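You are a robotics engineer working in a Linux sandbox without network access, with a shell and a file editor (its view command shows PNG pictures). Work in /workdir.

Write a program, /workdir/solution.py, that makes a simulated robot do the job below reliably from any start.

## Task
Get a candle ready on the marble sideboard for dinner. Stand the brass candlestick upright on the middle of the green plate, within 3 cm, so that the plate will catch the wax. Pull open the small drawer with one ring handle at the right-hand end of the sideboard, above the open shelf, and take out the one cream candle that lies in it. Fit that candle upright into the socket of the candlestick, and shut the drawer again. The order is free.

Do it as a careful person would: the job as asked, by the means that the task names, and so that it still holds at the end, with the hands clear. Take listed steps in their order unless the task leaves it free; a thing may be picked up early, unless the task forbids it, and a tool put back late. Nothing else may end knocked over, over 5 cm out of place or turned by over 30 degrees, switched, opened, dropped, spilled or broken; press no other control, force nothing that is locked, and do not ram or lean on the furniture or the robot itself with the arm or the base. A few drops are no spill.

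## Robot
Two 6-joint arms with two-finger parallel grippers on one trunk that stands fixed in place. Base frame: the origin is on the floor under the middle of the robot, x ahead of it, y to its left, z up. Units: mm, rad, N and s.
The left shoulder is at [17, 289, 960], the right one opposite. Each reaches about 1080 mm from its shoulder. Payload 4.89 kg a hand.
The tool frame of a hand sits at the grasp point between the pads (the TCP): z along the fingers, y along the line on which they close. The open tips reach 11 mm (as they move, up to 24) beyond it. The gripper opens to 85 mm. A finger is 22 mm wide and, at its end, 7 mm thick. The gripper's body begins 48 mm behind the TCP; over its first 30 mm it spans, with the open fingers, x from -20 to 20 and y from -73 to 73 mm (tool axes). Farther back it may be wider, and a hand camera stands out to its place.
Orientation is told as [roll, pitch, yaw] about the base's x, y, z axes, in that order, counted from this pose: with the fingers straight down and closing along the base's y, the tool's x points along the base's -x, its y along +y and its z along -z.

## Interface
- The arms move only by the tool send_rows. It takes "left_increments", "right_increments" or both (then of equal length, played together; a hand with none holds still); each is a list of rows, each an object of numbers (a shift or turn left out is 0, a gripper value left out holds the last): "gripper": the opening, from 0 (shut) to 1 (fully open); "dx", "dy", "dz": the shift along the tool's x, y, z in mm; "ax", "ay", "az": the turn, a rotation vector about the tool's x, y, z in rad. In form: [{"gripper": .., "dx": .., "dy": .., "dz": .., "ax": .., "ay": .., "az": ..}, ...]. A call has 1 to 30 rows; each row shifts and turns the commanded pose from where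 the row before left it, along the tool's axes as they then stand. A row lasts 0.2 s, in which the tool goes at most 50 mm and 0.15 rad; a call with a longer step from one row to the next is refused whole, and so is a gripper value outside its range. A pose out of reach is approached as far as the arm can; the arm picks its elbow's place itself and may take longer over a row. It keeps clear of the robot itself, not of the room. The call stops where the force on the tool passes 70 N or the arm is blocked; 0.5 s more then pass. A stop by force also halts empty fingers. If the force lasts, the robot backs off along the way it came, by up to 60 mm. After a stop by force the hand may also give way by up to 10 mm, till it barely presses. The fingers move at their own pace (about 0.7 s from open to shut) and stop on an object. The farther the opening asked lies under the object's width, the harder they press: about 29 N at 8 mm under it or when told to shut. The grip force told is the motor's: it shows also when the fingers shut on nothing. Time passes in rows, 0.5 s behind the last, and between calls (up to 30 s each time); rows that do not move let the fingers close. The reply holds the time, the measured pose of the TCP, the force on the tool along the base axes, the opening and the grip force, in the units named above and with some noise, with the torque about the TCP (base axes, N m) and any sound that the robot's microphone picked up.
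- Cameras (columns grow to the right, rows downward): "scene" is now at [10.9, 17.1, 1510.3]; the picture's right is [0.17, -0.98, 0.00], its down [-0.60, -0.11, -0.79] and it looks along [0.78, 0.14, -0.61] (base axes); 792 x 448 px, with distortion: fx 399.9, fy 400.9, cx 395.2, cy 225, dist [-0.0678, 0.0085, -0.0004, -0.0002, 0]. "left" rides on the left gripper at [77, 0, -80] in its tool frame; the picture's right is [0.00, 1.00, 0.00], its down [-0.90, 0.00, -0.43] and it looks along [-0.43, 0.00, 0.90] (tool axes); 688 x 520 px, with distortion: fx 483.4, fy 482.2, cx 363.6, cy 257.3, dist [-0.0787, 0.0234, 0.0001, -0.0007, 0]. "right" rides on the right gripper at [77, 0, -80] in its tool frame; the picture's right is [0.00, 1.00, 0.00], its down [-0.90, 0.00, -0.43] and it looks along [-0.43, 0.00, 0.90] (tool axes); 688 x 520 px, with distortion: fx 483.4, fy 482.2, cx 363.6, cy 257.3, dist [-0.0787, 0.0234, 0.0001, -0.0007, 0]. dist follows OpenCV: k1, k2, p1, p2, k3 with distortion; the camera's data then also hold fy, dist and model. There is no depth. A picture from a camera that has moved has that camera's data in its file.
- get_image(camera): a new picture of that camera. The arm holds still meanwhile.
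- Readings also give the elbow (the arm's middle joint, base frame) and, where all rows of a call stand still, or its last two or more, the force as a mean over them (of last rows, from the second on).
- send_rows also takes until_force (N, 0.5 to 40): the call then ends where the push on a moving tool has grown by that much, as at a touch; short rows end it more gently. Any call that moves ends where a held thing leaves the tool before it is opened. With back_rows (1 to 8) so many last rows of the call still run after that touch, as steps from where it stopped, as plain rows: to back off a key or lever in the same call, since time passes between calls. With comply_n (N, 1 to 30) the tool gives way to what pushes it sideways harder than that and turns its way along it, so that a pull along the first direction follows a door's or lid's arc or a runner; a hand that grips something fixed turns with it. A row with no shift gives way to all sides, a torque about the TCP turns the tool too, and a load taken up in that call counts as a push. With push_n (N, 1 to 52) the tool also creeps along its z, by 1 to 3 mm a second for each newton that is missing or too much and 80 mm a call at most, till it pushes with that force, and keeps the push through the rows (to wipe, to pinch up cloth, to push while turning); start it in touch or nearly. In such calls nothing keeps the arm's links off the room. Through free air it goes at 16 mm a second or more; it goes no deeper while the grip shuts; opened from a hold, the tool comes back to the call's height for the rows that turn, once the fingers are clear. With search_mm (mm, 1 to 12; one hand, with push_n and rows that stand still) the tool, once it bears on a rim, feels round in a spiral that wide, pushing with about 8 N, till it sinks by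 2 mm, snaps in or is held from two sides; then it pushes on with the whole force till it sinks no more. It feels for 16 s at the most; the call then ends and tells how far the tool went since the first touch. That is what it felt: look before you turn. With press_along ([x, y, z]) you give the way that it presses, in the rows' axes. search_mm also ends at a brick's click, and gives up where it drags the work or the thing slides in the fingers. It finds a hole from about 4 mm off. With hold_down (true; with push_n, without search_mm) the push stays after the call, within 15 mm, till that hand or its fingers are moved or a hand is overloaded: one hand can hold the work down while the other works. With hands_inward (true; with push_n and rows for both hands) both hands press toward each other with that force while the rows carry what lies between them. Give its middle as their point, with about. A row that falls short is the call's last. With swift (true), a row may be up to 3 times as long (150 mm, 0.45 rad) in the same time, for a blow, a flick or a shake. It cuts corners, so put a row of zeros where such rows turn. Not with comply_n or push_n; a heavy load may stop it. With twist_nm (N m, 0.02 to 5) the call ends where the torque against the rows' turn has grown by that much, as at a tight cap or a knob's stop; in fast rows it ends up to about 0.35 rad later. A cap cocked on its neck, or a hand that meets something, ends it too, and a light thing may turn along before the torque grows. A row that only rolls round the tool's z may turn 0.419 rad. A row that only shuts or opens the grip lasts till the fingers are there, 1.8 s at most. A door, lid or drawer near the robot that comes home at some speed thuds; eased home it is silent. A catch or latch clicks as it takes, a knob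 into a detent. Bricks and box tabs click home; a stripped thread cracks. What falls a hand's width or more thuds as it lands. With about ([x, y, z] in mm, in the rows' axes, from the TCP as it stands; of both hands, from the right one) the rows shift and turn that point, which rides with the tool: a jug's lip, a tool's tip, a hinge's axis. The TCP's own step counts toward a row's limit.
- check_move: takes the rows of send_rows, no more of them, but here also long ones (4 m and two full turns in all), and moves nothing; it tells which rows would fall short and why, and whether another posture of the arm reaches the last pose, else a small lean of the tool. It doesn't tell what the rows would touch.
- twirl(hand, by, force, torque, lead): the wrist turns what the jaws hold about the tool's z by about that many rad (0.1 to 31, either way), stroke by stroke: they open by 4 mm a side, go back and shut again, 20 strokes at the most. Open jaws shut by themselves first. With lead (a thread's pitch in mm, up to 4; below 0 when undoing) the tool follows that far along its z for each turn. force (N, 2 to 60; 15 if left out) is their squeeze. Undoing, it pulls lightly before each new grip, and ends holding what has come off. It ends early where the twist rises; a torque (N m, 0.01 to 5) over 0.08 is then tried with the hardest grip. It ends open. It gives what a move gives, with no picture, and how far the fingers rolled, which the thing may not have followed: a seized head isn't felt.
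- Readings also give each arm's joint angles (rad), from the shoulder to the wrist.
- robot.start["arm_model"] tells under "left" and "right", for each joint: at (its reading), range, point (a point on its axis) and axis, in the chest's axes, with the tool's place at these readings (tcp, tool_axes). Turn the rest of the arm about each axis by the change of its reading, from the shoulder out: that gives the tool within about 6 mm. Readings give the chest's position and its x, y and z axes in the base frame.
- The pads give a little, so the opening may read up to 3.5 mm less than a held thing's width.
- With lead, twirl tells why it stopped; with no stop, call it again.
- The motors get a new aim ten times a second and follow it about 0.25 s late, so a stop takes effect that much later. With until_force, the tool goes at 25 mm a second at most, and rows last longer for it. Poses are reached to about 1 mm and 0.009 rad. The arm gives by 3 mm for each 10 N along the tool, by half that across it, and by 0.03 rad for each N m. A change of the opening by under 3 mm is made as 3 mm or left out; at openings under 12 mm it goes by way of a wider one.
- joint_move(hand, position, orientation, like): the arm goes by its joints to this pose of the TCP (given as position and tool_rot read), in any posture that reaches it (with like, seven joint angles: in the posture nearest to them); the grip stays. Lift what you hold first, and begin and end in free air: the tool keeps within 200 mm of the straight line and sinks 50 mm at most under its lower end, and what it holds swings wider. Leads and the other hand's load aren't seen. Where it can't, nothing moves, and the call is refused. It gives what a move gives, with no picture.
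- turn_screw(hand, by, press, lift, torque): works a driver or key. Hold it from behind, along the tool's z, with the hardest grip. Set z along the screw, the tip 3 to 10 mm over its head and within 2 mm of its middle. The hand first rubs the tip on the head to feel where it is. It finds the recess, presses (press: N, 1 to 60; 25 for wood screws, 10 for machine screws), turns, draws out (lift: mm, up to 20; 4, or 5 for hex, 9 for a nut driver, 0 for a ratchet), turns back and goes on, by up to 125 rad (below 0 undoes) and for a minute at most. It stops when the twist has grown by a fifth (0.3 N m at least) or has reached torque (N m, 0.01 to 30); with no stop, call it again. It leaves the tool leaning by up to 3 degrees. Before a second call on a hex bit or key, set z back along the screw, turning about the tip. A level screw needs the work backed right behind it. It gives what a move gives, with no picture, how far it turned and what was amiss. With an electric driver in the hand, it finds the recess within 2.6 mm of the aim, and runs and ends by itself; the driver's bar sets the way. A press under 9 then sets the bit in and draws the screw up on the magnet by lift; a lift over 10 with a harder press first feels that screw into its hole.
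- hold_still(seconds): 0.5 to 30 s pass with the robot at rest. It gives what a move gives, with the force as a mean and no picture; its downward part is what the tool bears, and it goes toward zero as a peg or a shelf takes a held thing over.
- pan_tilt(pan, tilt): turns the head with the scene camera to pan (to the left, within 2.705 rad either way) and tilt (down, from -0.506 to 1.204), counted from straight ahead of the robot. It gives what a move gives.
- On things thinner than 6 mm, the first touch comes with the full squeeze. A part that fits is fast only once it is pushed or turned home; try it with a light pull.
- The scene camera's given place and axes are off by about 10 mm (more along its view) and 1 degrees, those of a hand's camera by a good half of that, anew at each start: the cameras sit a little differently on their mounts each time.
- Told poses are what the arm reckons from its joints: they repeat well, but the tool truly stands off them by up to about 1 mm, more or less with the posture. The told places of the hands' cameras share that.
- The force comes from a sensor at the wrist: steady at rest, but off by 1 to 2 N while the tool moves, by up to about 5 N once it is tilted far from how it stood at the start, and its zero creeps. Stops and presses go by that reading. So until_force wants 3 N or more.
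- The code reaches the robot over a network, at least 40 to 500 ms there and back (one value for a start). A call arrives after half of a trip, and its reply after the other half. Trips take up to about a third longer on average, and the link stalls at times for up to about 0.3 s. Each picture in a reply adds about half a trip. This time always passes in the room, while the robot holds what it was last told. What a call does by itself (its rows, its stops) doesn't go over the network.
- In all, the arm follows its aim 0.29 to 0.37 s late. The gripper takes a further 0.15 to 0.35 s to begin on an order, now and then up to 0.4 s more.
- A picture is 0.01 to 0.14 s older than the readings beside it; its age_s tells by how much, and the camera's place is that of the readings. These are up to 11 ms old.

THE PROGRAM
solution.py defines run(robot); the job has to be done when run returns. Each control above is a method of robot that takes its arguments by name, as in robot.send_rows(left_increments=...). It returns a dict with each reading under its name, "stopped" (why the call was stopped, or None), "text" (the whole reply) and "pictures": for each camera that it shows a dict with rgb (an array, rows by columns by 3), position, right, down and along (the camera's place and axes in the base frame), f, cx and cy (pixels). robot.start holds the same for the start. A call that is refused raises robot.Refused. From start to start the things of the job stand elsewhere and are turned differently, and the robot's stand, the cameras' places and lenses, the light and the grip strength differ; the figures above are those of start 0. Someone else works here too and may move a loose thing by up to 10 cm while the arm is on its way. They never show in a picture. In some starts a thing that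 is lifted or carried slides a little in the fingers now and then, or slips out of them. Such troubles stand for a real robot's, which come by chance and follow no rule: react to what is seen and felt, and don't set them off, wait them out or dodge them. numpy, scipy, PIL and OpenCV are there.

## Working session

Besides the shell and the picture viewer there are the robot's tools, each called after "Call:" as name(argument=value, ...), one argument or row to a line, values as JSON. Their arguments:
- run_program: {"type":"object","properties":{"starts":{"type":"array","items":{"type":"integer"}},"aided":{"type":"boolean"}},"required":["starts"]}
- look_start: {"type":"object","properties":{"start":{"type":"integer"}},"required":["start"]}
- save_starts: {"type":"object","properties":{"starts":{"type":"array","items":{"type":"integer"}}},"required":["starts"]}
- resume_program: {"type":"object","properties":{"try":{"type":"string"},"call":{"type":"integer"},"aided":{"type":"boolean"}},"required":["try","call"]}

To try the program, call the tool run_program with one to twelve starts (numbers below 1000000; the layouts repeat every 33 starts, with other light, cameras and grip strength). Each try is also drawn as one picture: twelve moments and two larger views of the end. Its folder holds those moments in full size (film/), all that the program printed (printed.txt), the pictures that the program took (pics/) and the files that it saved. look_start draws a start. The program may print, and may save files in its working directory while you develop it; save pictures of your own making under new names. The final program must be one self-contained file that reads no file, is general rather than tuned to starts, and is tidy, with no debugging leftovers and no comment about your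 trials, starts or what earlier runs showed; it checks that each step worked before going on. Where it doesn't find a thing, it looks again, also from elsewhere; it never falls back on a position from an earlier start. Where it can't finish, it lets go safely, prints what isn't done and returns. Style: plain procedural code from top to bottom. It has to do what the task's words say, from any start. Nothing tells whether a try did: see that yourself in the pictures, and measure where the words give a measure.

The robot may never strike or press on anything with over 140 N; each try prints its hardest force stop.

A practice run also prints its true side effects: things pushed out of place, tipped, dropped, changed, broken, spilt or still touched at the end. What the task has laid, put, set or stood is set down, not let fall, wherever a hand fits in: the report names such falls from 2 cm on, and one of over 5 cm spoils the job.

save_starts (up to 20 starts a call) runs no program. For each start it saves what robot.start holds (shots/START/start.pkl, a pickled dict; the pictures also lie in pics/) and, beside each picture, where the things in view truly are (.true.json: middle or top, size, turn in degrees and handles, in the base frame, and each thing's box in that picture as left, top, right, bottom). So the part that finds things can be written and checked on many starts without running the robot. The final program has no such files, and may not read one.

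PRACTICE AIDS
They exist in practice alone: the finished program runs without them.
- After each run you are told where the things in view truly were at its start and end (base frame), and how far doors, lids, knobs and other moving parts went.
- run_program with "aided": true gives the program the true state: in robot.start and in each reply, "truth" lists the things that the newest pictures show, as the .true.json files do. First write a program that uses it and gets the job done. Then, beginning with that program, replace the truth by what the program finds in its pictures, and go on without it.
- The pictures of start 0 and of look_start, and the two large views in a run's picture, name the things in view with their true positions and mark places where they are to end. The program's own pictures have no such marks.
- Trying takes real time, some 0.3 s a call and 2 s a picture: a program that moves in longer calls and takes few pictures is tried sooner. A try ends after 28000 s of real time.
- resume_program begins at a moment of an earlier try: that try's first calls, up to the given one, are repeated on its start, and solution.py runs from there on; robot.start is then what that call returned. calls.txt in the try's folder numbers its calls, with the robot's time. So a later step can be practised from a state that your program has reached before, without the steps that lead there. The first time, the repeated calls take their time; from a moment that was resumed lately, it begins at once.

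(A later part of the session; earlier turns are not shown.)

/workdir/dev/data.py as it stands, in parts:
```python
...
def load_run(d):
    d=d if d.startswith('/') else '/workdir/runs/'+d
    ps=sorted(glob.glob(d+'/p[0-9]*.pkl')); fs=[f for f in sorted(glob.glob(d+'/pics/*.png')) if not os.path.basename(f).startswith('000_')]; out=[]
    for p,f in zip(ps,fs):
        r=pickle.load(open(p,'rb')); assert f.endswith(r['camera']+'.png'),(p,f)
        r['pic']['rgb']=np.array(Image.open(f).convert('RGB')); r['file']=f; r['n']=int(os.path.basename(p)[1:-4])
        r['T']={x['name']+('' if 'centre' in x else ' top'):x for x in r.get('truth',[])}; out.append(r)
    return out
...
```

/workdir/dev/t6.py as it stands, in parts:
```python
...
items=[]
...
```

```bash
cd /workdir/dev; cat e5.py; cat devlog.py; cat lib.py; cat data.py; cat lay.py
```

```text
STICK_STEM=88.
def snap(bot,cam): return bot.robot.get_image(camera=cam)
def T(bot,n): return bot.robot.truth[n]
def brief(bot,n):
    c=T(bot,n); return (n,c.get('centre',c.get('top')),c.get('yaw'),c.get('tilt'),c.get('foot_top_z'))
def must(x,what=''):
    if x: raise Trouble(what+' '+str(x))
def view_from(bot,hand,target,heads,pitches,dists,gap=35):
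    for d,pi,hd in product(dists,pitches,heads):
        p,R=camera_pose(target,hd,deg(pi),d)
        if clearance(bot,hand,joints_for(bot,hand,p,R))[0]>gap and not travel(bot,hand,p,R):
            log('view',hand,d,pi,np.degrees(hd)); snap(bot,hand); return hd
    log('no view',hand); return None
def park(bot,h):
    q=np.array([-.5,-.3,1.9,1.9,1.57,0]); 
    p,R,_=arm_chain(bot,h,q); must(travel(bot,h,p[0],R[0],width=85),'park')
def stick_at(bot):
    c=T(bot,'brass candlestick'); s=np.array([*c['centre'][:2],c['foot_top_z'][0]]); bot.things['stick']=[(s,55,TOP,TOP+25),(s,28,TOP,TOP+160)]; return s
def plate_at(bot):
    s=np.array(T(bot,'side plate top')['top']); bot.things['plate']=[(s,100,TOP,TOP+20)]; return s
def grips(bot,h,at):
    out=[]
    for pi,dh in product((22,),(0,10,-10,20,-20,35,-35)):
        R=hand_axes(heading_of(at-bot.base[h])-SIDE[h]*.13+deg(dh),deg(pi)); p=at+STICK_STEM*UP
        if line_clearance(bot,h,[(p-130*R[:,2],R),(p,R),(p+40*UP,R)],('stick',))>5: out.append((pi,R))
    return out
def carry(bot,h,goal):
    s=stick_at(bot); pi,R=grips(bot,h,s)[0]; p=s+STICK_STEM*UP
    must(travel(bot,h,p-130*R[:,2],R,width=85)); snap(bot,h)
    for back in (130,60):
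        if back<100: move(bot,h,p-back*R[:,2]); snap(bot,h)
        s2=stick_at(bot)
        if length(s2-s)>5: print('moved at',back,s2-s); shift(bot,h,-60*R[:,2]); return carry(bot,h,goal)
    move(bot,h,p,step=20); rest(bot); set_fingers(bot,h,0); snap(bot,h)
    R2=[g[1] for g in grips(bot,h,goal) if g[0]==pi][0]; p2=goal+STICK_STEM*UP
    st=shift(bot,h,45*UP,step=10); rest(bot); snap(bot,h); print('lifted',opening(bot,h),brief(bot,'brass candlestick'))
    st=st or move(bot,h,p2+40*UP,R2,step=25,spin=.07); snap(bot,h); print('over',brief(bot,'brass candlestick'),brief(bot,'side plate top'))
    if st: print('SLIP stick',st); set_fingers(bot,h,85); shift(bot,h,-150*bot.aim[h][1][:,2]); snap(bot,h); return carry(bot,h,goal)
    move(bot,h,p2-15*UP,step=4,until_force=4); rest(bot)
    set_fingers(bot,h,85); shift(bot,h,-130*R2[:,2]); snap(bot,h); print('set',brief(bot,'brass candlestick'))
def run(robot):
    try: job(robot)
    except Trouble as e: print('TROUBLE',e)
def job(robot):
    bot=connect(robot); D=T(bot,'candle drawer')
    ring=np.array(D['handles'][0])+[0,0,24]; U=-unit(D['axis']); V=np.cross(UP,U); az=heading_of(U)
    bot.board=Record(origin=flat(ring),axes=np.column_stack([U,V,UP])); B=lambda u,v,z: flat(ring)+u*U+v*V+z*UP
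    bot.things['vases']=[x for v in (265,1050) for x in ((B(413,v,0),75,TOP,1100),(B(413,v,0),150,1100,1380))]
    plate=plate_at(bot); stick=stick_at(bot)
    for h in ('right','left'): park(bot,h)
    snap(bot,'scene')
    for h in ('right','left'):
        tgt=B(150,(-60 if h=='right' else 450),TOP); hd=heading_of(tgt-bot.base[h])
        view_from(bot,h,tgt,[az,(az+hd)/2,hd],[75,60,45,30],[300,400,500,650])
        park(bot,h)
    hs=[h for h in SIDE if grips(bot,h,stick) and grips(bot,h,plate)]; log('hands',hs)
    if hs: carry(bot,hs[0],plate); h=hs[0]
    else:
        carry(bot,'left',B(90,230,TOP)); park(bot,'left'); carry(bot,'right',plate); h='right'
    plate=plate_at(bot); stick=stick_at(bot)
    hd=heading_of(plate-bot.base[h]); view_from(bot,h,plate+60*UP,[hd,hd+.3,hd-.3],[50,35],[320,400,500]); park(bot,h)
    h='right' if abs(az)<.3 else 'left'
    must(travel(bot,h,ring-200*U+200*UP,hand_axes(az,deg(65)))); snap(bot,h)
    R=hand_axes(az,deg(30))
    move(bot,h,ring-70*U+30*UP,R); snap(bot,h)
    follow(bot,h,[(ring-30*U+3*UP,R),(ring-13*U+6*UP,R)],step=15,width=75)
    set_fingers(bot,h,40); p=bot.aim[h][0]
    follow(bot,h,[(p+25*(-U*np.sin(a)+UP*(1-np.cos(a))),R) for a in deg([15,30,45,60,75])],step=10); hold=bot.aim[h][0]+R[:,2]*14
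    path=[]
    for t in np.linspace(0,1,29)[1:]:
        Q=hand_axes(az,deg(30+45*t)); path.append((hold-385*t*U-Q[:,2]*14,Q))
    st=follow(bot,h,path)
    if st: print('PULL',st)
    set_fingers(bot,h,75); shift(bot,h,160*UP); bot.drawer_out=385; park(bot,h); hdraw=h
    def tops(h):
        out=[]
        for dh in (30,-30,40,-40,50,-50,60,-60):
            R=hand_axes(heading_of(stick-bot.base[h])+deg(dh),deg(15))@np.diag([-1.,-1,1]); p=stick+(STICK_HEIGHT+CANDLE_MIDDLE)*UP
            if line_clearance(bot,h,[(p+30*UP,R),(p-35*UP,R),(p-35*UP-100*R[:,2],R)])>20: out.append((dh,R))
        return out
    h=[h for h in ('right','left') if tops(h)][0]; o=OTHER[h]; log(h,[t[0] for t in tops(h)]); R2=tops(h)[0][1]
    for attempt in range(4):
        bot.load[h]=np.zeros((0,4))
        must(travel(bot,h,ring-170*U+230*UP,hand_axes(az,deg(85)),width=85)); snap(bot,h); cd=T(bot,'spare candle'); print(brief(bot,'spare candle'))
        if abs(cd['centre'][2]-806)>4: return
        a=deg(cd['yaw']+90); a+=np.pi*(level(a)@U<0); A=level(a)
        c=np.array(cd['centre'])+23*A; R=hand_axes(a,deg(75))
        move(bot,h,c+110*UP-20*A,R,width=50); snap(bot,h)
        if length(np.array(T(bot,'spare candle')['centre'])-cd['centre'])>4: print('candle moved'); continue
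        move(bot,h,c+30*UP); move(bot,h,c-5*UP,step=3,until_force=4); rest(bot); shift(bot,h,4.5*UP)
        set_fingers(bot,h,0); snap(bot,h); p=bot.aim[h][0]; butt=c+155*A
        Q=turn(np.cross(UP,A)*deg(16)); p1=butt+12*UP+Q@(p-butt)-15*A; R1=Q@R; ax=Q@-A
        st=follow(bot,h,[(p+12*UP,R),(p1,R1),(p1+110*ax,R1)],step=12,spin=.05) or shift(bot,h,130*UP,step=25); rest(bot); snap(bot,h); 
        d=R.T@-A; off=R.T@(c-p)
        def inhand(): P,Rr=pose(bot,h); return (Rr.T@(np.array(T(bot,'spare candle')['centre'])-P)-off-23*d).round(1),opening(bot,h)
        if st: print('SLIP candle',st,pose(bot,h)[0]-p); shift(bot,h,100*UP); continue
        print('inhand',inhand())
        bot.load[h]=np.array([[*(off+d*s),15] for s in np.linspace(-155,200,13)])
        p2=stick+(STICK_HEIGHT+CANDLE_MIDDLE+40)*UP-R2@off
        st=travel(bot,h,p2,R2,step=30,spin=.1); snap(bot,h); snap(bot,'scene'); print('inhand',inhand(),brief(bot,'spare candle'))
        if st: print('SLIP candle 2',st,pose(bot,h)[0]-p2); continue
        break
    else: return
    shift(bot,h,-25*UP); top=stick+STICK_HEIGHT*UP; hd=heading_of(top-bot.base[o]); s=SIDE[o]
    view_from(bot,o,top+40*UP,[hd+s*a for a in (.6,.45,.3,.15,0)],[10,20],[250,320,400,460])
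    view_from(bot,o,top+40*UP,[hd-s*a for a in (.45,.3,.15,0)],[10,20],[250,320,400,460])
    print(brief(bot,'spare candle'), brief(bot,'candlestick socket top'))
    off=[0,1.5,3,4][int(abs(bot.robot.start['left_position'][0])*10)%4]; a=bot.robot.start['right_position'][0]*7; shift(bot,h,off*level(a)); z0=bot.aim[h][0][2]
    rest(bot); st=shift(bot,h,-55*UP,step=2,until_force=4); rest(bot); snap(bot,o); print('off',off,'down',z0-pose(bot,h)[0][2],brief(bot,'spare candle'))
    if pose(bot,h)[0][2]>z0-35:
        send(bot,h,[{}]*3,push_n=10,search_mm=5,press_along=(R2.T@-UP).tolist()); bot.aim[h]=pose(bot,h); snap(bot,o); print('SEARCH',z0-pose(bot,h)[0][2],brief(bot,'spare candle'))
    set_fingers(bot,h,85); shift(bot,h,-130*R2[:,2]); bot.load[h]=np.zeros((0,4)); snap(bot,o); print('end',brief(bot,'spare candle'),brief(bot,'brass candlestick'))
    bot.things['stick'].append((stick,20,TOP,TOP+490)); park(bot,o); park(bot,h); h=hdraw
    def push(out,z=0):
        Q=hand_axes(az,deg(np.interp(out,[0,385],[30,75]))); return B(-out,70,835+z)-Q[:,2]*24,Q
    must(travel(bot,h,*push(410,120),width=0),'push'); move(bot,h,*push(410),step=25)
    st=follow(bot,h,[push(t) for t in np.linspace(410,20,27)]); st2=move(bot,h,*push(-30),step=2,until_force=10); rest(bot); print('shut',st,(pose(bot,h)[0]+24*pose(bot,h)[1][:,2]-ring)@U)
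    shift(bot,h,-80*U+30*UP); bot.drawer_out=0; snap(bot,h); park(bot,h); snap(bot,'scene')

import pickle as _pickle, time as _time
class _Logged:
    def __init__(s, robot):
        s._r = robot; s.start = robot.start; s.Refused = robot.Refused; s.n = 0; s.f = open('log.txt', 'w'); s.truth = {}; s.last = dict(robot.start); s._truth(robot.start)
    def _truth(s, r):
        for x in r.get('truth', []): s.truth[x['name'] + ('' if 'centre' in x else ' top')] = x
    def __getattr__(s, name):
        def call(**kw):
            import traceback
            who = '>'.join(f.name for f in traceback.extract_stack()[:-1] if f.filename.endswith('solution.py') and f.name not in ('run', '_run', 'send', 'follow', '<module>'))
            r = getattr(s._r, name)(**kw); s.n += 1; s._truth(r); s.last.update(r)
            if name == 'get_image':
                d = {k: v for k, v in s.last.items() if k not in ('pictures', 'arm_model')}; d['who'] = who; d['camera'] = kw['camera']; d['pic'] = {k: v for k, v in r['pictures'][kw['camera']].items() if k != 'rgb'}
                _pickle.dump(d, open('p%03d.pkl' % s.n, 'wb')); s.f.write('%d %s PIC %s\n' % (s.n, who, kw['camera']))
            else:
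                h = 'left' if 'left_increments' in kw else 'right' if 'right_increments' in kw else getattr(s, 'h', 'left'); s.h = h
                base = set(l.split(':')[0] for l in s.start['text'].split('\n'))
                extra = [l for l in r['text'].split('\n') if l.split(':')[0] not in base and 'joints allow' not in l]
                s.f.write('%d %s t%.0f %s %s F%s M%s op%s/%s %s %s\n' % (s.n, who, r['t'], h[0], r[h + '_position'], r[h + '_ft_force'], r[h + '_moment'], r[h + '_opening'], r[h + '_grip_force'], {k: v for k, v in kw.items() if 'incr' not in k} or '', ' '.join(extra)))
            s.f.flush(); return r
        return call
def log(*a):
    with np.printoptions(precision=2, suppress=True, linewidth=200): _LOG.f.write('   # ' + ' '.join(str(round(x, 2)) if isinstance(x, float) else str(x) for x in a) + '\n'); _LOG.f.flush()
_run = run
def run(robot):
    global _LOG
    _LOG = _Logged(robot); t = _time.process_time(); _run(_LOG); log('cpu', _time.process_time() - t)
exec(open('/workdir/dev/p1_motion.py').read()); exec(open('/workdir/dev/p2_vision.py').read()); exec(open('/workdir/dev/p3_find.py').read()); exec(open('/workdir/dev/data.py').read())
def overlay(view,kind,outline,pose,zoom=2,crop=True,reach=2.5):
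    P,N=outline(view,*pose); k=in_picture(view,P); P,N=P[k],N[k]; im=cv2.resize(view.rgb.astype(np.uint8),None,fx=zoom,fy=zoom,interpolation=cv2.INTER_CUBIC)[:,:,::-1].copy()
    if not len(P): return im
    o,w,px=edge_offsets(view,kind,P,N,reach); uv=(project(view,P)+.5)*zoom-.5
    for a,oo,ww in zip(uv,o,w): cv2.circle(im,tuple((a*16).round().astype(int)),16,(0,255,0) if abs(oo)<1.3 and ww>.5 else (0,0,255),-1,cv2.LINE_AA,4)
    if crop: lo=np.maximum(uv.min(0)-30,0).astype(int); hi=(uv.max(0)+30).astype(int); im=im[lo[1]:hi[1],lo[0]:hi[0]]
    return im
def sheet(ims,name='s.png',W=1900):
    rows=[[]]
    for im in ims:
        if sum(i.shape[1] for i in rows[-1])+im.shape[1]>W and rows[-1]: rows.append([])
        rows[-1].append(im)
    out=[]
    for r in rows:
        h=max(i.shape[0] for i in r); a=np.hstack([np.pad(i,((0,h-i.shape[0]),(0,0),(0,0))) for i in r]); out.append(np.pad(a,((0,4),(0,max(0,W-a.shape[1])),(0,0)))[:,:W])
    cv2.imwrite('/workdir/dev/'+name,np.vstack(out))
def mounts(Rs):
    M={}
    for r in Rs:
        if r['camera']!='scene' and r['camera'] not in M and 'view_from' in r['who']: M[r['camera']]=camera_mount(r['pic'])[0]
    return M

_fit=fit; Q=[]
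def fit(*a,**k):
    r=_fit(*a,**k); Q.append(round(r[1],2)); return r
import pickle, glob, os, re, json
from PIL import Image
def load_run(d):
    d=d if d.startswith('/') else '/workdir/runs/'+d
    ps=sorted(glob.glob(d+'/p[0-9]*.pkl')); fs=[f for f in sorted(glob.glob(d+'/pics/*.png')) if not os.path.basename(f).startswith('000_')]; out=[]
    for p,f in zip(ps,fs):
        r=pickle.load(open(p,'rb')); assert f.endswith(r['camera']+'.png'),(p,f)
        r['pic']['rgb']=np.array(Image.open(f).convert('RGB')); r['file']=f; r['n']=int(os.path.basename(p)[1:-4])
        r['T']={x['name']+('' if 'centre' in x else ' top'):x for x in r.get('truth',[])}; out.append(r)
    return out
np.set_printoptions(precision=2,suppress=True,linewidth=200)
import pickle, json, sys
exec(open('/workdir/dev/lib.py').read())
def layout(n):
    s=pickle.load(open('/workdir/shots/%d/start.pkl'%n,'rb')); T={}
    for c in ('scene','left','right'):
        d=json.load(open('/workdir/shots/%d/pics/000_%s.true.json'%(n,c)))
        for x in (d if isinstance(d,list) else d['things']): T[x['name']+('' if 'centre' in x else ' top')]=x
    return s,T
def setup(n):
    s,T=layout(n); bot=connect(Record(start=s)); D=T['candle drawer']
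    ring=np.array(D['handles'][0])+[0,0,24]; U=-unit(D['axis']); V=np.cross(UP,U)
    bot.board=flat(ring),np.column_stack([U,V,UP]); B=lambda u,v,z: flat(ring)+u*U+v*V+z*UP
    bot.things['urns']=[x for v in (265,1050) for x in ((B(413,v,0),75,TOP,1100),(B(413,v,0),150,1100,1380))]
    for h in SIDE: bot.now[h+'_joint angles']=[-.5,-.3,0,1.9,1.9,1.57,0]
    plate=np.array(T['side plate top']['top']); stick=np.array([*T['brass candlestick']['centre'][:2],TOP]) if 'brass candlestick' in T else None
    return bot,ring,plate,stick,s,T
```

```bash
cd /workdir; ls runs | tail -30; ls runs/009_start1; cat runs/009_start1/log.txt | cut -c1-230 | head -120
```

```text
002_start1
004_start1
005_start1
006_start1
007_start0
007_start15
007_start16
007_start18
007_start2
007_start21
007_start3
007_start6
008_start1
008_start15
009_start1
009_start15
009_start21
009_start4
009_start5
009_start7
calls.txt
film
film.png
log.txt
p003.pkl
p005.pkl
p008.pkl
p011.pkl
p013.pkl
p017.pkl
p020.pkl
p022.pkl
p027.pkl
p029.pkl
p032.pkl
p034.pkl
p043.pkl
p045.pkl
p051.pkl
p055.pkl
p058.pkl
p059.pkl
p062.pkl
p064.pkl
p069.pkl
p071.pkl
p074.pkl
p083.pkl
p085.pkl
pics
printed.txt
solution.py
1 job>park>travel t5 r [505.0, -509.8, 1153.4] F[1.0, -0.4, 0.3] M[0.05, 0.17, 0.02] op85.0/0.0  
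2 job>park>travel t10 l [504.3, 509.9, 1152.7] F[0.3, -0.4, 0.4] M[0.03, 0.06, 0.06] op85.0/0.0  
3 job>snap PIC scene
4 job>view_from>travel t14 r [784.9, -254.5, 1116.0] F[-0.7, 0.3, 0.0] M[-0.03, -0.11, 0.0] op85.0/0.0  
   # view right 300 60 -0.0
5 job>view_from>snap PIC right
6 job>park>travel t18 r [504.5, -509.8, 1153.0] F[1.2, -0.6, 0.6] M[0.09, 0.2, 0.01] op85.0/0.0  
7 job>view_from>travel t21 l [784.5, 254.4, 1115.4] F[0.3, 0.1, -0.2] M[-0.04, 0.04, 0.0] op85.0/0.1  
   # view left 300 60 -0.0
8 job>view_from>snap PIC left
9 job>park>travel t26 l [504.4, 510.4, 1152.4] F[-0.1, -0.2, 0.5] M[0.0, 0.03, 0.04] op85.0/0.0  
   # hands ['left']
10 job>carry>travel t28 l [729.7, 401.4, 1066.0] F[-0.1, -2.7, 0.0] M[0.09, 0.08, 0.41] op85.0/0.0  
11 job>carry>snap PIC left
12 job>carry>move t30 l [794.2, 409.0, 1040.4] F[0.0, -2.9, 0.3] M[0.08, 0.09, 0.43] op85.0/0.0  
13 job>carry>snap PIC left
14 job>carry>move t33 l [849.9, 415.8, 1018.2] F[-0.1, -2.8, 0.1] M[0.09, 0.06, 0.44] op85.0/0.0  
15 job>carry>rest t34 l [849.7, 415.9, 1018.1] F[0.0, -2.6, -0.2] M[0.09, 0.04, 0.41] op85.0/0.1 {'seconds': 0.5} left_mean force: [-0.06, -2.7, -0.12] right_mean force: [1.21, -0.23, 0.65]
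16 job>carry>set_fingers t36 l [849.7, 415.9, 1017.8] F[0.1, -2.4, 0.3] M[0.01, 0.11, 0.43] op25.9/35.2  left_mean force: [0.02, -2.75, 0.12] right_mean force: [1.17, -0.25, 0.64]
17 job>carry>snap PIC left
18 job>carry>shift>move t39 l [849.7, 416.3, 1062.4] F[-0.3, -3.0, -6.1] M[0.1, 0.04, 0.44] op25.9/35.1  
19 job>carry>rest t40 l [849.8, 416.4, 1062.3] F[-0.1, -3.1, -6.1] M[0.12, 0.05, 0.46] op25.9/34.2 {'seconds': 0.5} left_mean force: [-0.31, -2.92, -6.13] right_mean force: [1.18, -0.27, 0.6]
20 job>carry>snap PIC left
21 job>carry>move t45 l [853.5, 71.3, 1062.8] F[-0.2, -2.6, -6.5] M[0.05, 0.0, 0.35] op25.9/35.0  
22 job>carry>snap PIC left
23 job>carry>move t49 l [853.8, 71.8, 1024.2] F[0.6, -1.8, -3.3] M[0.03, 0.12, 0.35] op25.9/34.7 {'until_force': 4} stopped in row 12 (left hand): the force on the tool changed by as much as was asked; the commanded pose now lies 
24 job>carry>rest t50 l [853.8, 71.7, 1024.2] F[0.1, -2.2, -4.3] M[0.05, 0.11, 0.36] op25.9/34.5 {'seconds': 0.5} left_mean force: [0.19, -2.03, -4.1] right_mean force: [1.27, -0.25, 0.6]
25 job>carry>set_fingers t52 l [853.8, 71.7, 1024.5] F[-0.4, -2.4, 0.6] M[0.09, 0.11, 0.36] op85.0/0.0  left_mean force: [-0.26, -2.33, -0.52] right_mean force: [1.28, -0.27, 0.55]
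26 job>carry>shift>move t54 l [737.8, 105.6, 1073.0] F[-0.2, -2.3, -0.5] M[0.06, -0.03, 0.33] op85.0/0.1  
27 job>carry>snap PIC left
28 job>view_from>travel t58 l [752.6, 116.8, 1182.2] F[0.2, -0.6, 0.2] M[0.06, 0.04, 0.03] op85.0/0.0  
   # view left 320 50 -23.67
29 job>view_from>snap PIC left
30 job>park>travel t63 l [505.2, 510.4, 1153.6] F[-0.1, -0.1, 0.1] M[0.0, 0.01, 0.05] op85.0/0.1  
31 job>travel t67 r [502.5, -195.0, 1031.8] F[1.2, -0.8, 0.2] M[0.1, 0.19, 0.08] op85.0/0.0  
32 job>snap PIC right
33 job>move t70 r [632.5, -195.5, 862.0] F[2.2, -0.2, 1.4] M[0.01, 0.34, 0.1] op85.0/0.1  
34 job>snap PIC right
35 job t72 r [689.1, -195.6, 837.6] F[2.0, -0.2, 1.0] M[0.01, 0.27, 0.12] op75.2/0.1  
36 job>set_fingers t74 r [689.4, -195.4, 837.3] F[1.4, 0.5, 0.4] M[0.26, 0.17, 0.83] op55.6/34.7  left_mean force: [-0.22, -0.54, -0.34] right_mean force: [1.42, 0.74, 0.82]
37 job t76 r [665.8, -195.3, 855.1] F[3.2, -0.1, -1.6] M[0.18, 0.34, 0.4] op55.6/35.1  
38 job t83 r [288.0, -195.3, 864.2] F[5.5, -2.1, 3.3] M[0.44, 0.11, 0.03] op55.6/34.2  
39 job>set_fingers t85 r [287.7, -195.1, 863.3] F[0.8, -0.1, 0.1] M[0.02, 0.1, 0.03] op75.2/0.1  left_mean force: [-0.17, 0.03, -0.26] right_mean force: [1.93, 0.03, 0.77]
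40 job>shift>move t87 r [289.1, -195.0, 1024.1] F[0.7, -0.3, -0.2] M[0.03, 0.09, 0.03] op75.2/0.0  
41 job>park>travel t90 r [505.1, -509.8, 1153.3] F[0.9, 0.3, 0.5] M[-0.03, 0.16, -0.02] op85.0/0.0  
   # right [30, -30, 40, -40, 50, -50]
42 job>travel t94 r [532.4, -195.2, 1061.6] F[0.5, -0.2, -0.1] M[0.04, 0.06, 0.0] op85.0/0.1  
43 job>snap PIC right
44 job>move t97 r [595.1, -233.7, 916.0] F[0.7, -0.4, 0.9] M[0.06, 0.1, 0.02] op50.0/0.1  
45 job>snap PIC right
46 job>move t99 r [614.8, -233.5, 836.2] F[0.6, -0.2, 0.7] M[0.02, 0.12, 0.02] op50.0/0.2  
47 job>move t102 r [614.7, -233.9, 817.7] F[0.8, -0.3, 1.7] M[0.02, 0.15, 0.03] op50.0/0.2 {'until_force': 4} stopped in row 9 (right hand): the force on the tool changed by as much as was asked; the commanded pose now lies on the
48 job>rest t103 r [614.6, -233.9, 817.8] F[0.7, -0.4, 0.7] M[0.03, 0.1, 0.04] op50.0/0.1 {'seconds': 0.5} left_mean force: [0.05, -0.16, -0.17] right_mean force: [0.71, -0.31, 1.09]
49 job>shift>move t104 r [614.4, -233.7, 822.3] F[0.8, -0.5, 0.4] M[0.08, 0.1, 0.03] op50.0/0.0  
50 job>set_fingers t107 r [614.4, -233.7, 822.3] F[0.9, -0.6, 0.3] M[0.09, 0.02, 0.04] op23.4/35.2  left_mean force: [0.08, -0.12, -0.15] right_mean force: [0.9, -0.59, 0.31]
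51 job>snap PIC right
52 job t112 r [503.8, -234.2, 905.9] F[0.0, 0.0, -1.4] M[0.0, -0.02, -0.01] op23.4/34.7  
53 job>shift>move t114 r [503.8, -234.2, 1036.8] F[-0.5, 0.0, -1.7] M[0.0, -0.1, -0.01] op23.4/34.6  
54 job>rest t115 r [503.9, -234.2, 1036.6] F[-0.4, 0.0, -1.5] M[0.0, -0.08, -0.01] op23.4/34.5 {'seconds': 0.5} left_mean force: [0.14, -0.12, 0.05] right_mean force: [-0.25, 0.14, -1.57]
55 job>snap PIC right
56 job>travel t124 r [833.8, -13.4, 1271.3] F[-0.3, 0.5, -0.9] M[-0.09, 0.01, -0.01] op23.4/34.8  
57 job>travel t128 r [845.6, 57.4, 1282.9] F[-0.9, 1.3, -0.7] M[-0.13, -0.02, -0.15] op23.4/35.1  
58 job>snap PIC right
59 job>snap PIC scene
60 job>shift>move t130 r [845.6, 57.2, 1258.1] F[-0.3, 1.4, -0.1] M[-0.21, 0.04, -0.08] op23.4/34.4  
61 job>view_from>travel t135 l [780.9, 186.1, 1188.2] F[0.2, -1.3, -1.0] M[-0.03, -0.03, 0.02] op85.0/0.1  
   # view left 250 10 -58.05
62 job>view_from>snap PIC left
63 job>view_from>travel t139 l [716.8, 66.1, 1187.5] F[0.6, -1.7, -0.3] M[0.09, 0.08, 0.26] op85.0/0.1  
   # view left 250 10 2.11
64 job>view_from>snap PIC left
65 job>shift>move t140 r [845.1, 56.4, 1257.2] F[-0.5, 1.2, -0.6] M[-0.15, 0.01, -0.1] op23.4/34.8  
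66 job>rest t142 r [845.1, 56.4, 1257.0] F[-0.5, 1.5, -0.7] M[-0.15, 0.0, -0.11] op23.4/34.2 {'seconds': 0.5} left_mean force: [0.5, -1.92, 0.1] right_mean force: [-0.46, 1.39, -0.75]
67 job>shift>move t145 r [844.7, 55.8, 1242.9] F[-0.5, 1.8, 0.9] M[-0.1, -0.03, -0.15] op23.4/35.3 {'until_force': 4} stopped in row 11 (right hand): the force on the tool changed by as much as was asked; the commanded pose now li
68 job>rest t146 r [844.7, 56.1, 1243.0] F[-0.6, 1.8, 1.0] M[0.01, -0.01, -0.1] op23.4/34.3 {'seconds': 0.5} left_mean force: [0.5, -1.94, 0.08] right_mean force: [-0.72, 1.54, 0.88]
69 job>snap PIC left
70 job t165 r [845.2, 50.6, 1242.6] F[-0.1, 3.1, 8.7] M[0.12, -0.13, -0.18] op23.4/34.8 {'push_n': 10, 'search_mm': 5, 'press_along': [-0.9659258262890682, 0.0, 0.25881904510252074]} left_mean force: [0.51, -1.96, 0.06] right_mean
71 job>snap PIC left
72 job>set_fingers t168 r [845.1, 50.6, 1242.6] F[-0.6, 1.9, 0.6] M[-0.12, -0.02, -0.15] op85.0/0.2  left_mean force: [0.52, -1.94, 0.1] right_mean force: [-0.63, 1.99, 0.91] heard: thud
73 job>shift>move t170 r [786.6, -60.0, 1273.2] F[0.0, 1.9, 1.0] M[-0.16, 0.03, -0.08] op85.0/0.1  
74 job>snap PIC left
75 job>park>travel t175 l [505.7, 510.0, 1152.0] F[0.0, 0.1, 0.4] M[-0.03, 0.04, 0.02] op85.0/0.1  
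76 job>park>travel t180 r [503.8, -510.1, 1155.7] F[0.5, -0.3, 0.6] M[0.06, 0.08, 0.02] op85.0/0.2  
77 job>travel t184 r [283.6, -125.6, 980.9] F[0.6, -0.4, 0.9] M[0.06, 0.11, 0.03] op0.0/28.4  
78 job>move t186 r [282.3, -126.8, 860.9] F[0.1, -0.2, 1.1] M[0.03, 0.04, 0.02] op0.0/28.3  
79 job t193 r [658.1, -127.0, 846.4] F[-2.7, 1.5, 1.3] M[0.0, 0.32, 0.1] op0.0/24.8  
80 job>move t197 r [686.8, -126.9, 846.0] F[-1.7, 0.3, 1.2] M[-0.03, 0.29, 0.06] op0.0/25.1 {'until_force': 10} heard: thud stopped in row 18 (right hand): the force on the tool changed by as much as was asked; the commanded pose 
81 job>rest t199 r [686.8, -126.9, 846.0] F[0.6, 0.2, 1.5] M[-0.03, 0.23, 0.05] op0.0/28.5 {'seconds': 0.5} left_mean force: [-0.15, -0.22, 0.85] right_mean force: [0.17, 0.33, 1.22]
82 job>shift>move t200 r [606.8, -127.2, 875.2] F[1.3, 0.4, 1.0] M[-0.03, 0.23, 0.03] op0.0/28.1  
83 job>snap PIC right
84 job>park>travel t206 r [504.1, -509.0, 1153.3] F[0.7, 0.1, 0.4] M[-0.02, 0.11, 0.0] op85.0/0.1  
85 job>snap PIC scene
   # cpu 5.59
```

View /workdir/start0/pics/000_scene.png

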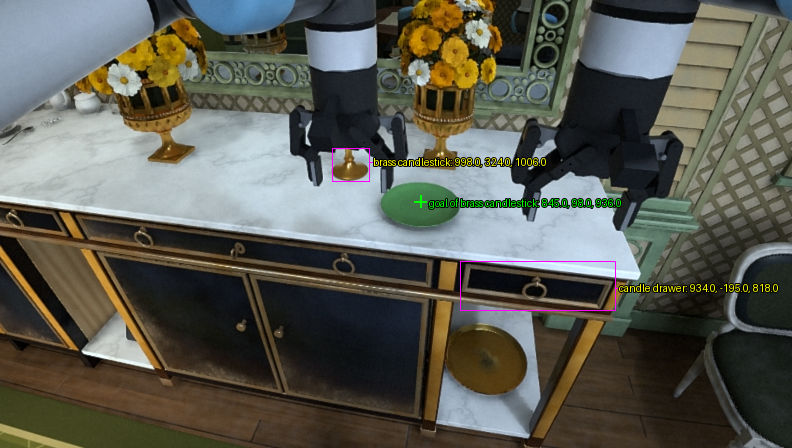

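```bash
cd /workdir/dev; cat sheet.py; python3 sheet.py s.png 5 380 $(ls ../runs/009_start4/pics/*.png | grep -v 000_); cat ../runs/009_start4/log.txt | grep -n PIC | cut -c1-60 | tr '\n' ';'
```

```text
import sys,cv2,numpy as np
out,cols,w=sys.argv[1],int(sys.argv[2]),int(sys.argv[3]); ims=[]
for f in sys.argv[4:]:
    im=cv2.imread(f); im=cv2.resize(im,(w,int(im.shape[0]*w/im.shape[1])),interpolation=cv2.INTER_AREA)
    cv2.putText(im,'/'.join(f.split('/')[-3:]).replace('runs/','').replace('pics/','')[:-4],(3,14),0,.45,(0,255,255),1); ims.append(im)
H=max(i.shape[0] for i in ims); ims=[np.vstack([i,np.zeros((H-i.shape[0],w,3),np.uint8)]) for i in ims]
while len(ims)%cols: ims.append(ims[0]*0)
cv2.imwrite(out,np.vstack([np.hstack(ims[i:i+cols]) for i in range(0,len(ims),cols)]))
3:3 job>snap PIC scene;6:5 job>view_from>snap PIC right;10:8 job>view_from>snap PIC left;14:11 job>carry>snap PIC left;16:13 job>carry>snap PIC left;20:17 job>carry>snap PIC left;23:20 job>carry>snap PIC left;25:22 job>carry>snap PIC left;30:27 job>carry>snap PIC left;33:29 job>view_from>snap PIC left;36:32 job>snap PIC right;38:34 job>snap PIC right;48:43 job>snap PIC right;50:45 job>snap PIC right;56:51 job>snap PIC right;60:55 job>snap PIC right;63:58 job>snap PIC right;64:59 job>snap PIC scene;68:62 job>view_from>snap PIC left;71:64 job>view_from>snap PIC left;76:69 job>snap PIC left;78:71 job>snap PIC left;81:74 job>snap PIC left;90:83 job>snap PIC right;92:85 job>snap PIC scene;
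```

View /workdir/dev/s.png

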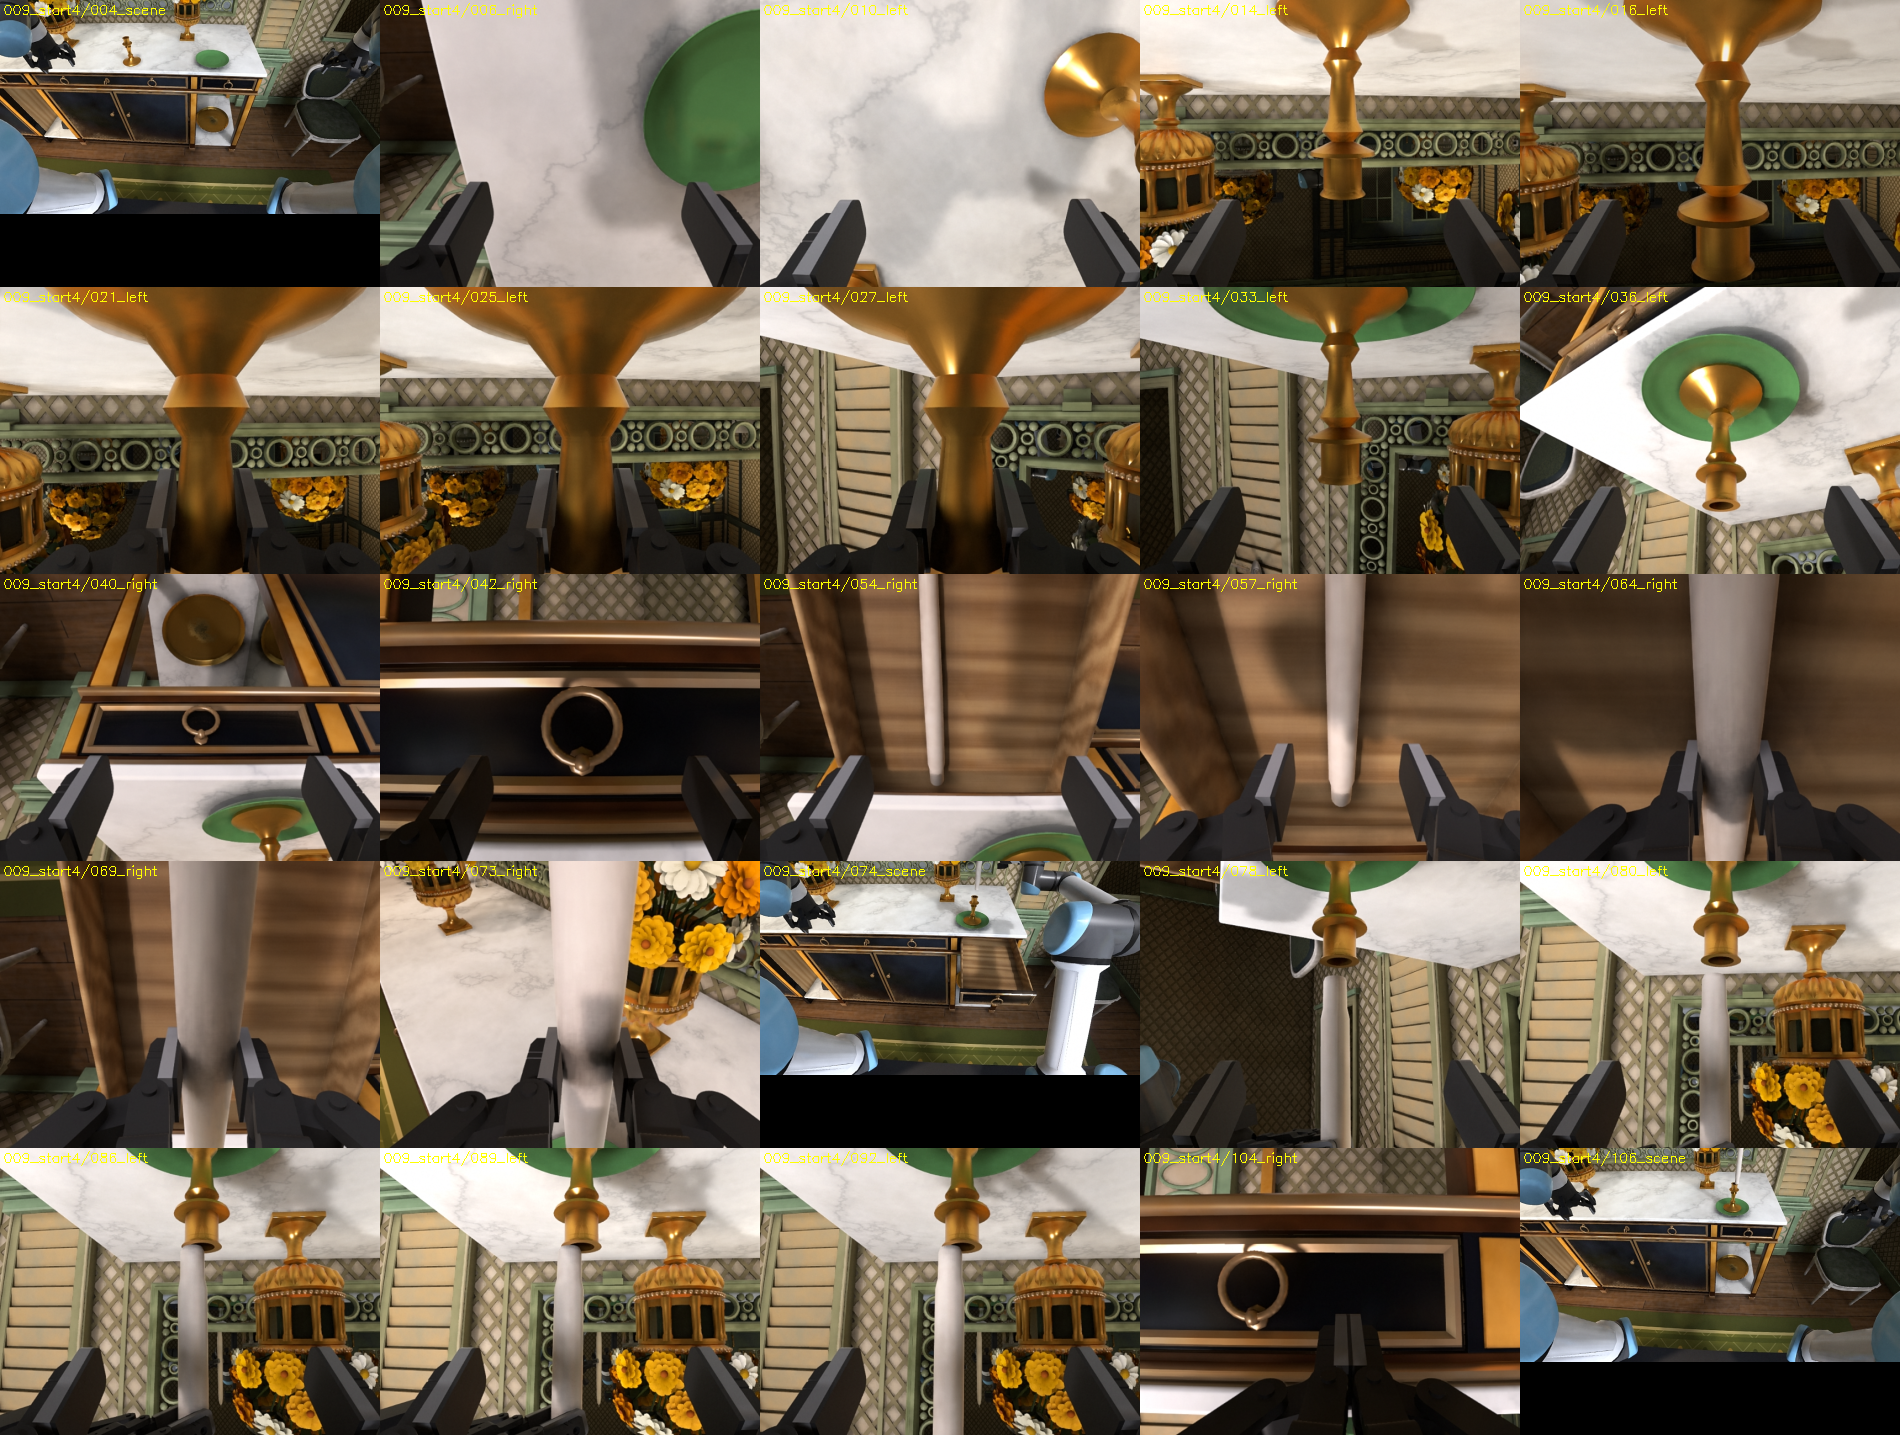

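```bash
cd /workdir/dev; for f in t5.py t6.py t7.py t8.py t9.py; do echo "## $f"; cat $f; done; python3 - <<'E'
exec(open('/workdir/dev/lib.py').read())
R=load_run('009_start4'); r=R[18]; print(r['who']); 
for k,v in r['T'].items(): print(k,v)
print(r['pic'].keys())
E
```

```text
## t5.py
exec(open('lib.py').read())
ims=[]
for d in ['009_start15','009_start1','009_start4','009_start5','009_start7','009_start21']:
    Rs=load_run(d); M={}
    for r in Rs:
        if r['camera']!='scene' and r['camera'] not in M and 'view_from' in r['who']: M[r['camera']]=camera_mount(r['pic'])[0]
    D=Rs[0]['T']['candle drawer']; ring=np.array(D['handles'][0])+[0,0,24]; U=-unit(D['axis']); B=np.column_stack([U,np.cross(UP,U),UP])
    for i,r in enumerate(Rs):
        c=r['camera']
        if c=='scene': continue
        v=make_view(r['pic'],M[c]); T=r['T']; out=[]
        if 'side plate top' in T and 'view_from' in r['who'] and i<12:
            p=np.array([*T['side plate top']['top'][:2],TOP]); (q,Q),g=fit([v],green,plate_outline,(p,np.eye(3)),(10,10,5,0,0,0),(16,8,4,2.5))
            if g>.3: out.append(('plate',q-p,round(g,2)))
        if 'brass candlestick' in T:
            s=T['brass candlestick']; p=np.array([*s['centre'][:2],s['centre'][2]-76]); (q,Q),g=fit([v],brass,stick_outline,(p,np.eye(3)),(10,10,3,0,0,0),(16,8,4,2.5))
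            if g>.2: out.append(('stick',q-p,round(g,2),round(length(p-v.at))))
            if d=='009_start1' and i in (2,3,4,9): ims.append(overlay(v,brass,stick_outline,(q,Q)))
        if r['who']=='job>snap' and i<13:
            (q,Q),g=fit([v],bright,ring_outline,(ring,B),(10,10,5,0,0,0),(12,6,3,2.5))
            if g>.3: out.append(('ring',(q-ring)@B,round(g,2)))
            if d=='009_start1' and g>.3: ims.append(overlay(v,bright,ring_outline,(q,Q)))
        if 'view_from' in r['who'] and i<12 or r['who']=='job>snap' and i==10:
            (q,Q),g=fit([v],pale,slab_outline,(flat(ring),B),(10,10,0,0,0,2),(16,8,4,2.5))
            if g>.3: out.append(('slab',(q-flat(ring))@B,np.degrees(turn_vector(B.T@Q))[2:],round(g,2)))
        if out: print(d[4:],i,c[0],*[x for o in out for x in o])
sheet(ims)
## t6.py
exec(open('lib.py').read())
CANDLE=np.array([[0,9.5],[4,11],[30,11.4],[40,13.3],[110,13],[180,12.3],[250,11.5],[310,10.5],[340,4]],float); S0=CANDLE.copy()
def axes_along(a):
    a=unit(a); y=unit(np.cross(UP,a)) if abs(a[2])<.9 else np.array([0,1.,0]); return np.column_stack([np.cross(y,a),y,a])
items=[]
for d in ['009_start15','009_start1','009_start4','009_start5','009_start7','009_start21','008_start1','008_start15']:
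    Rs=load_run(d); M=mounts(Rs)
    for i,r in enumerate(Rs):
        c=r['camera']; T=r['T']
        if c=='scene' or 'spare candle' not in T: continue
        v=make_view(r['pic'],M[c]); s=T['spare candle']
        if s['tilt']<5: a=UP
        elif s['tilt']==91 and s['centre'][2]<810: a=unit(level(deg(s['yaw']-90))-.014*UP)
        else: continue
        p=np.array(s['centre'])-178*a; R=axes_along(a)
        if length(p+100*a-v.at)>480 or length(p+155*a-v.at)<140: continue
        (q,Q),g=fit([v],pale,candle_outline,(p,R),(5,5,5,2,2,0),(16,8,4,2.5)); print(d,i,s['tilt'],round(g,2),(q+178*Q[:,2]-s['centre'])@R)
        if g>.45: items.append((v,np.array(s['centre'])-178*Q[:,2],Q))
print(len(items))
for it in range(5):
    n=CANDLE.size; H=np.eye(n)/1.5**2; g=-(CANDLE-S0).ravel()/1.5**2; qs=[]; es=[]
    for v,p,R in items:
        (q,Q),ql=fit([v],pale,candle_outline,(p,R),(2,2,2,.5,.5,0)); qs.append(ql); es.append([(q-p)@unit(p-v.at),(q-p)@Q[:,2]])
        P,N=candle_outline(v,q,Q); k=in_picture(v,P); P,N=P[k],N[k]; o,w,px=edge_offsets(v,pale,P,N,4)
        h=(P-q)@Q[:,2]; er=unit(P-q-h[:,None]*Q[:,2]); Wt=np.stack([np.interp(h,CANDLE[:,0],e) for e in np.eye(len(CANDLE))],1)
        J=np.stack([Wt*(N@Q[:,2])[:,None],Wt*(N*er).sum(1)[:,None]],2).reshape(len(P),-1)/px[:,None]; Jp=N/px[:,None]
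        w=w/(1+(o/1.5)**2)**2
        A=Jp.T@(Jp*w[:,None])+np.eye(3)*3; B=J.T@(Jp*w[:,None]); b=Jp.T@(w*o)-3*(q-p)
        H+=J.T@(J*w[:,None])-B@np.linalg.solve(A,B.T); g+=J.T@(w*o)-B@np.linalg.solve(A,b)
    CANDLE=CANDLE+np.linalg.solve(H,g).reshape(-1,2)
    print(np.mean(qs),np.mean(es,0),np.std(es,0))
print(CANDLE.round(1).tolist())
sheet([overlay(v,pale,candle_outline,fit([v],pale,candle_outline,(p,R),(2,2,2,.5,.5,0))[0]) for v,p,R in items[::4]])
## t7.py
exec(open('lib.py').read())
ims=[]
for d,idx in [('009_start1',(18,19)),('009_start4',(19,)),('009_start21',(21,))]:
    Rs=load_run(d); M=mounts(Rs)
    for i in idx:
        r=Rs[i]; v=make_view(r['pic'],M[r['camera']]); s=r['T']['spare candle']; print(s)
        c=np.array([*s['centre'][:2],s['centre'][2]-178]); f=unit(flat(c-v.at)); l=np.cross(UP,f); k=6 if i!=21 else 2.5; H=140 if i!=21 else 400
        z,y=np.meshgrid(np.arange(H-20,-20,-1/k),np.arange(-30,30,1/k),indexing='ij'); im=sample(v,v.rgb,c+z[...,None]*UP+y[...,None]*l)[:,:,::-1].astype(np.uint8).copy()
        for zz in range(0,H-20,20): cv2.line(im,(0,int((H-20-zz)*k)),(40,int((H-20-zz)*k)),(255,0,0),1); cv2.putText(im,str(zz),(0,int((H-20-zz)*k)),0,.45,(0,0,255))
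        ims.append(im)
sheet(ims)
## t8.py
exec(open('lay.py').read()); import time
from multiprocessing import Pool
def one(n):
    bot0,ring,plate,stick,s,T=setup(n); bot=connect(Record(start=s)); v=make_view(s['pictures']['scene']); Q.clear(); t=time.time()
    ok=see_sideboard(bot,v); out=[n,ok]
    if ok:
        out+=[(bot.board[0]-flat(ring))[:2].round(),round(np.degrees(heading_of(bot.board[1][:,0])-heading_of(bot0.board[1][:,0])),1)]
        out+=[(bot.plate-plate)[:2].round() if see_plate(bot,v) else None]
        out+=[((bot.stick-stick)[:2].round() if stick is not None else '?') if see_stick(bot,v) else None]
    return ' '.join(map(str,out+[Q,round(time.time()-t,1)]))
with Pool(4) as P: print('\n'.join(P.map(one,[int(a) for a in sys.argv[1:]] or range(33))))
## t9.py
exec(open('lay.py').read())
PARK=np.array([-.5,-.6,2.05,1.45,1.57,0])
for n in range(33):
    bot,ring,plate,stick,s,T=setup(n); bot.clutter=0; U,V,_=bot.board[1].T; bot.things['plate']=[(plate,100,TOP,TOP+20)]; note_stick(bot,plate); bot.drawer_out=385
    for h in SIDE: bot.now[h+'_joint angles']=np.insert(PARK,2,0)
    out=[n,round(float(clearance(bot,'left',PARK)[0]))]
    for h in SIDE:
        c=on_board(bot,-88,-39,820); g=[]
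        for roll in (1,-1):
            R=hand_axes(heading_of(U),deg(75))@np.diag([roll,roll,1.]); 
            g.append(line_clearance(bot,h,[(c+110*UP,R),(c,R),(c-110*U+90*UP,turn(V*deg(16))@R),(c-110*U+220*UP,turn(V*deg(16))@R)],('drawer',))>0)
        t=[]
        for dh in range(-70,71,10):
            p=plate+(STICK_HEIGHT+CANDLE_MIDDLE)*UP; Rs=[hand_axes(heading_of(plate-bot.base[h])+deg(dh),deg(pi))@np.diag([-1.,-1,1]) for pi in (15,9,21)]
            if line_clearance(bot,h,[(p+70*UP,Rs[0]),(p,Rs[1]),(p,Rs[2]),(p-35*UP,Rs[0]),(p-35*UP-100*Rs[0][:,2],Rs[0])],('stick',))>15: t.append(dh)
        out+=[h,g,t]
    print(*out)
job>view_from>snap
candle drawer {'name': 'candle drawer', 'centre': [651.0, -195.0, 818.0], 'handles': [[419.0, -195.0, 808.0]], 'moves': 'slides', 'axis': [-1.0, 0.0, 0.0], 'now': 383.0, 'shut_open': [0.0, 400.0]}
brass candlestick {'name': 'brass candlestick', 'centre': [914.0, -95.0, 1012.0], 'size': [108.0, 105.0, 152.0], 'yaw': -180.0, 'tilt': 0, 'foot_top_z': [936.0, 1088.0]}
side plate top {'name': 'side plate', 'top': [913.0, -94.0, 936.0], 'size': [117.0, 117.0], 'yaw': 97.0}
spare candle {'name': 'spare candle', 'centre': [914.0, -98.0, 1281.0], 'size': [27.0, 27.0, 356.0], 'yaw': 126.0, 'tilt': 1, 'foot_top_z': [1103.0, 1459.0]}
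candlestick socket top {'name': 'candlestick socket', 'top': [914.0, -95.0, 1056.0], 'size': [24.0, 24.0], 'yaw': -180.0}
silk marigold {'name': 'silk marigold', 'centre': [1146.0, 76.0, 1242.0], 'size': [53.0, 89.0, 256.0], 'yaw': -90.0, 'tilt': 1, 'foot_top_z': [1114.0, 1371.0]}
silk daisy {'name': 'silk daisy', 'centre': [1185.0, 38.0, 1249.0], 'size': [51.0, 45.0, 269.0], 'yaw': -90.0, 'tilt': 1, 'foot_top_z': [1114.0, 1384.0]}
side plate {'name': 'side plate', 'centre': [913.0, -94.0, 940.0], 'size': [200.0, 197.0, 20.0], 'yaw': 97.0, 'tilt': 0, 'foot_top_z': [930.0, 950.0]}
dict_keys(['position', 'right', 'down', 'along', 'f', 'cx', 'cy', 'fy', 'dist', 'model', 'age_s', 'rgb'])
```

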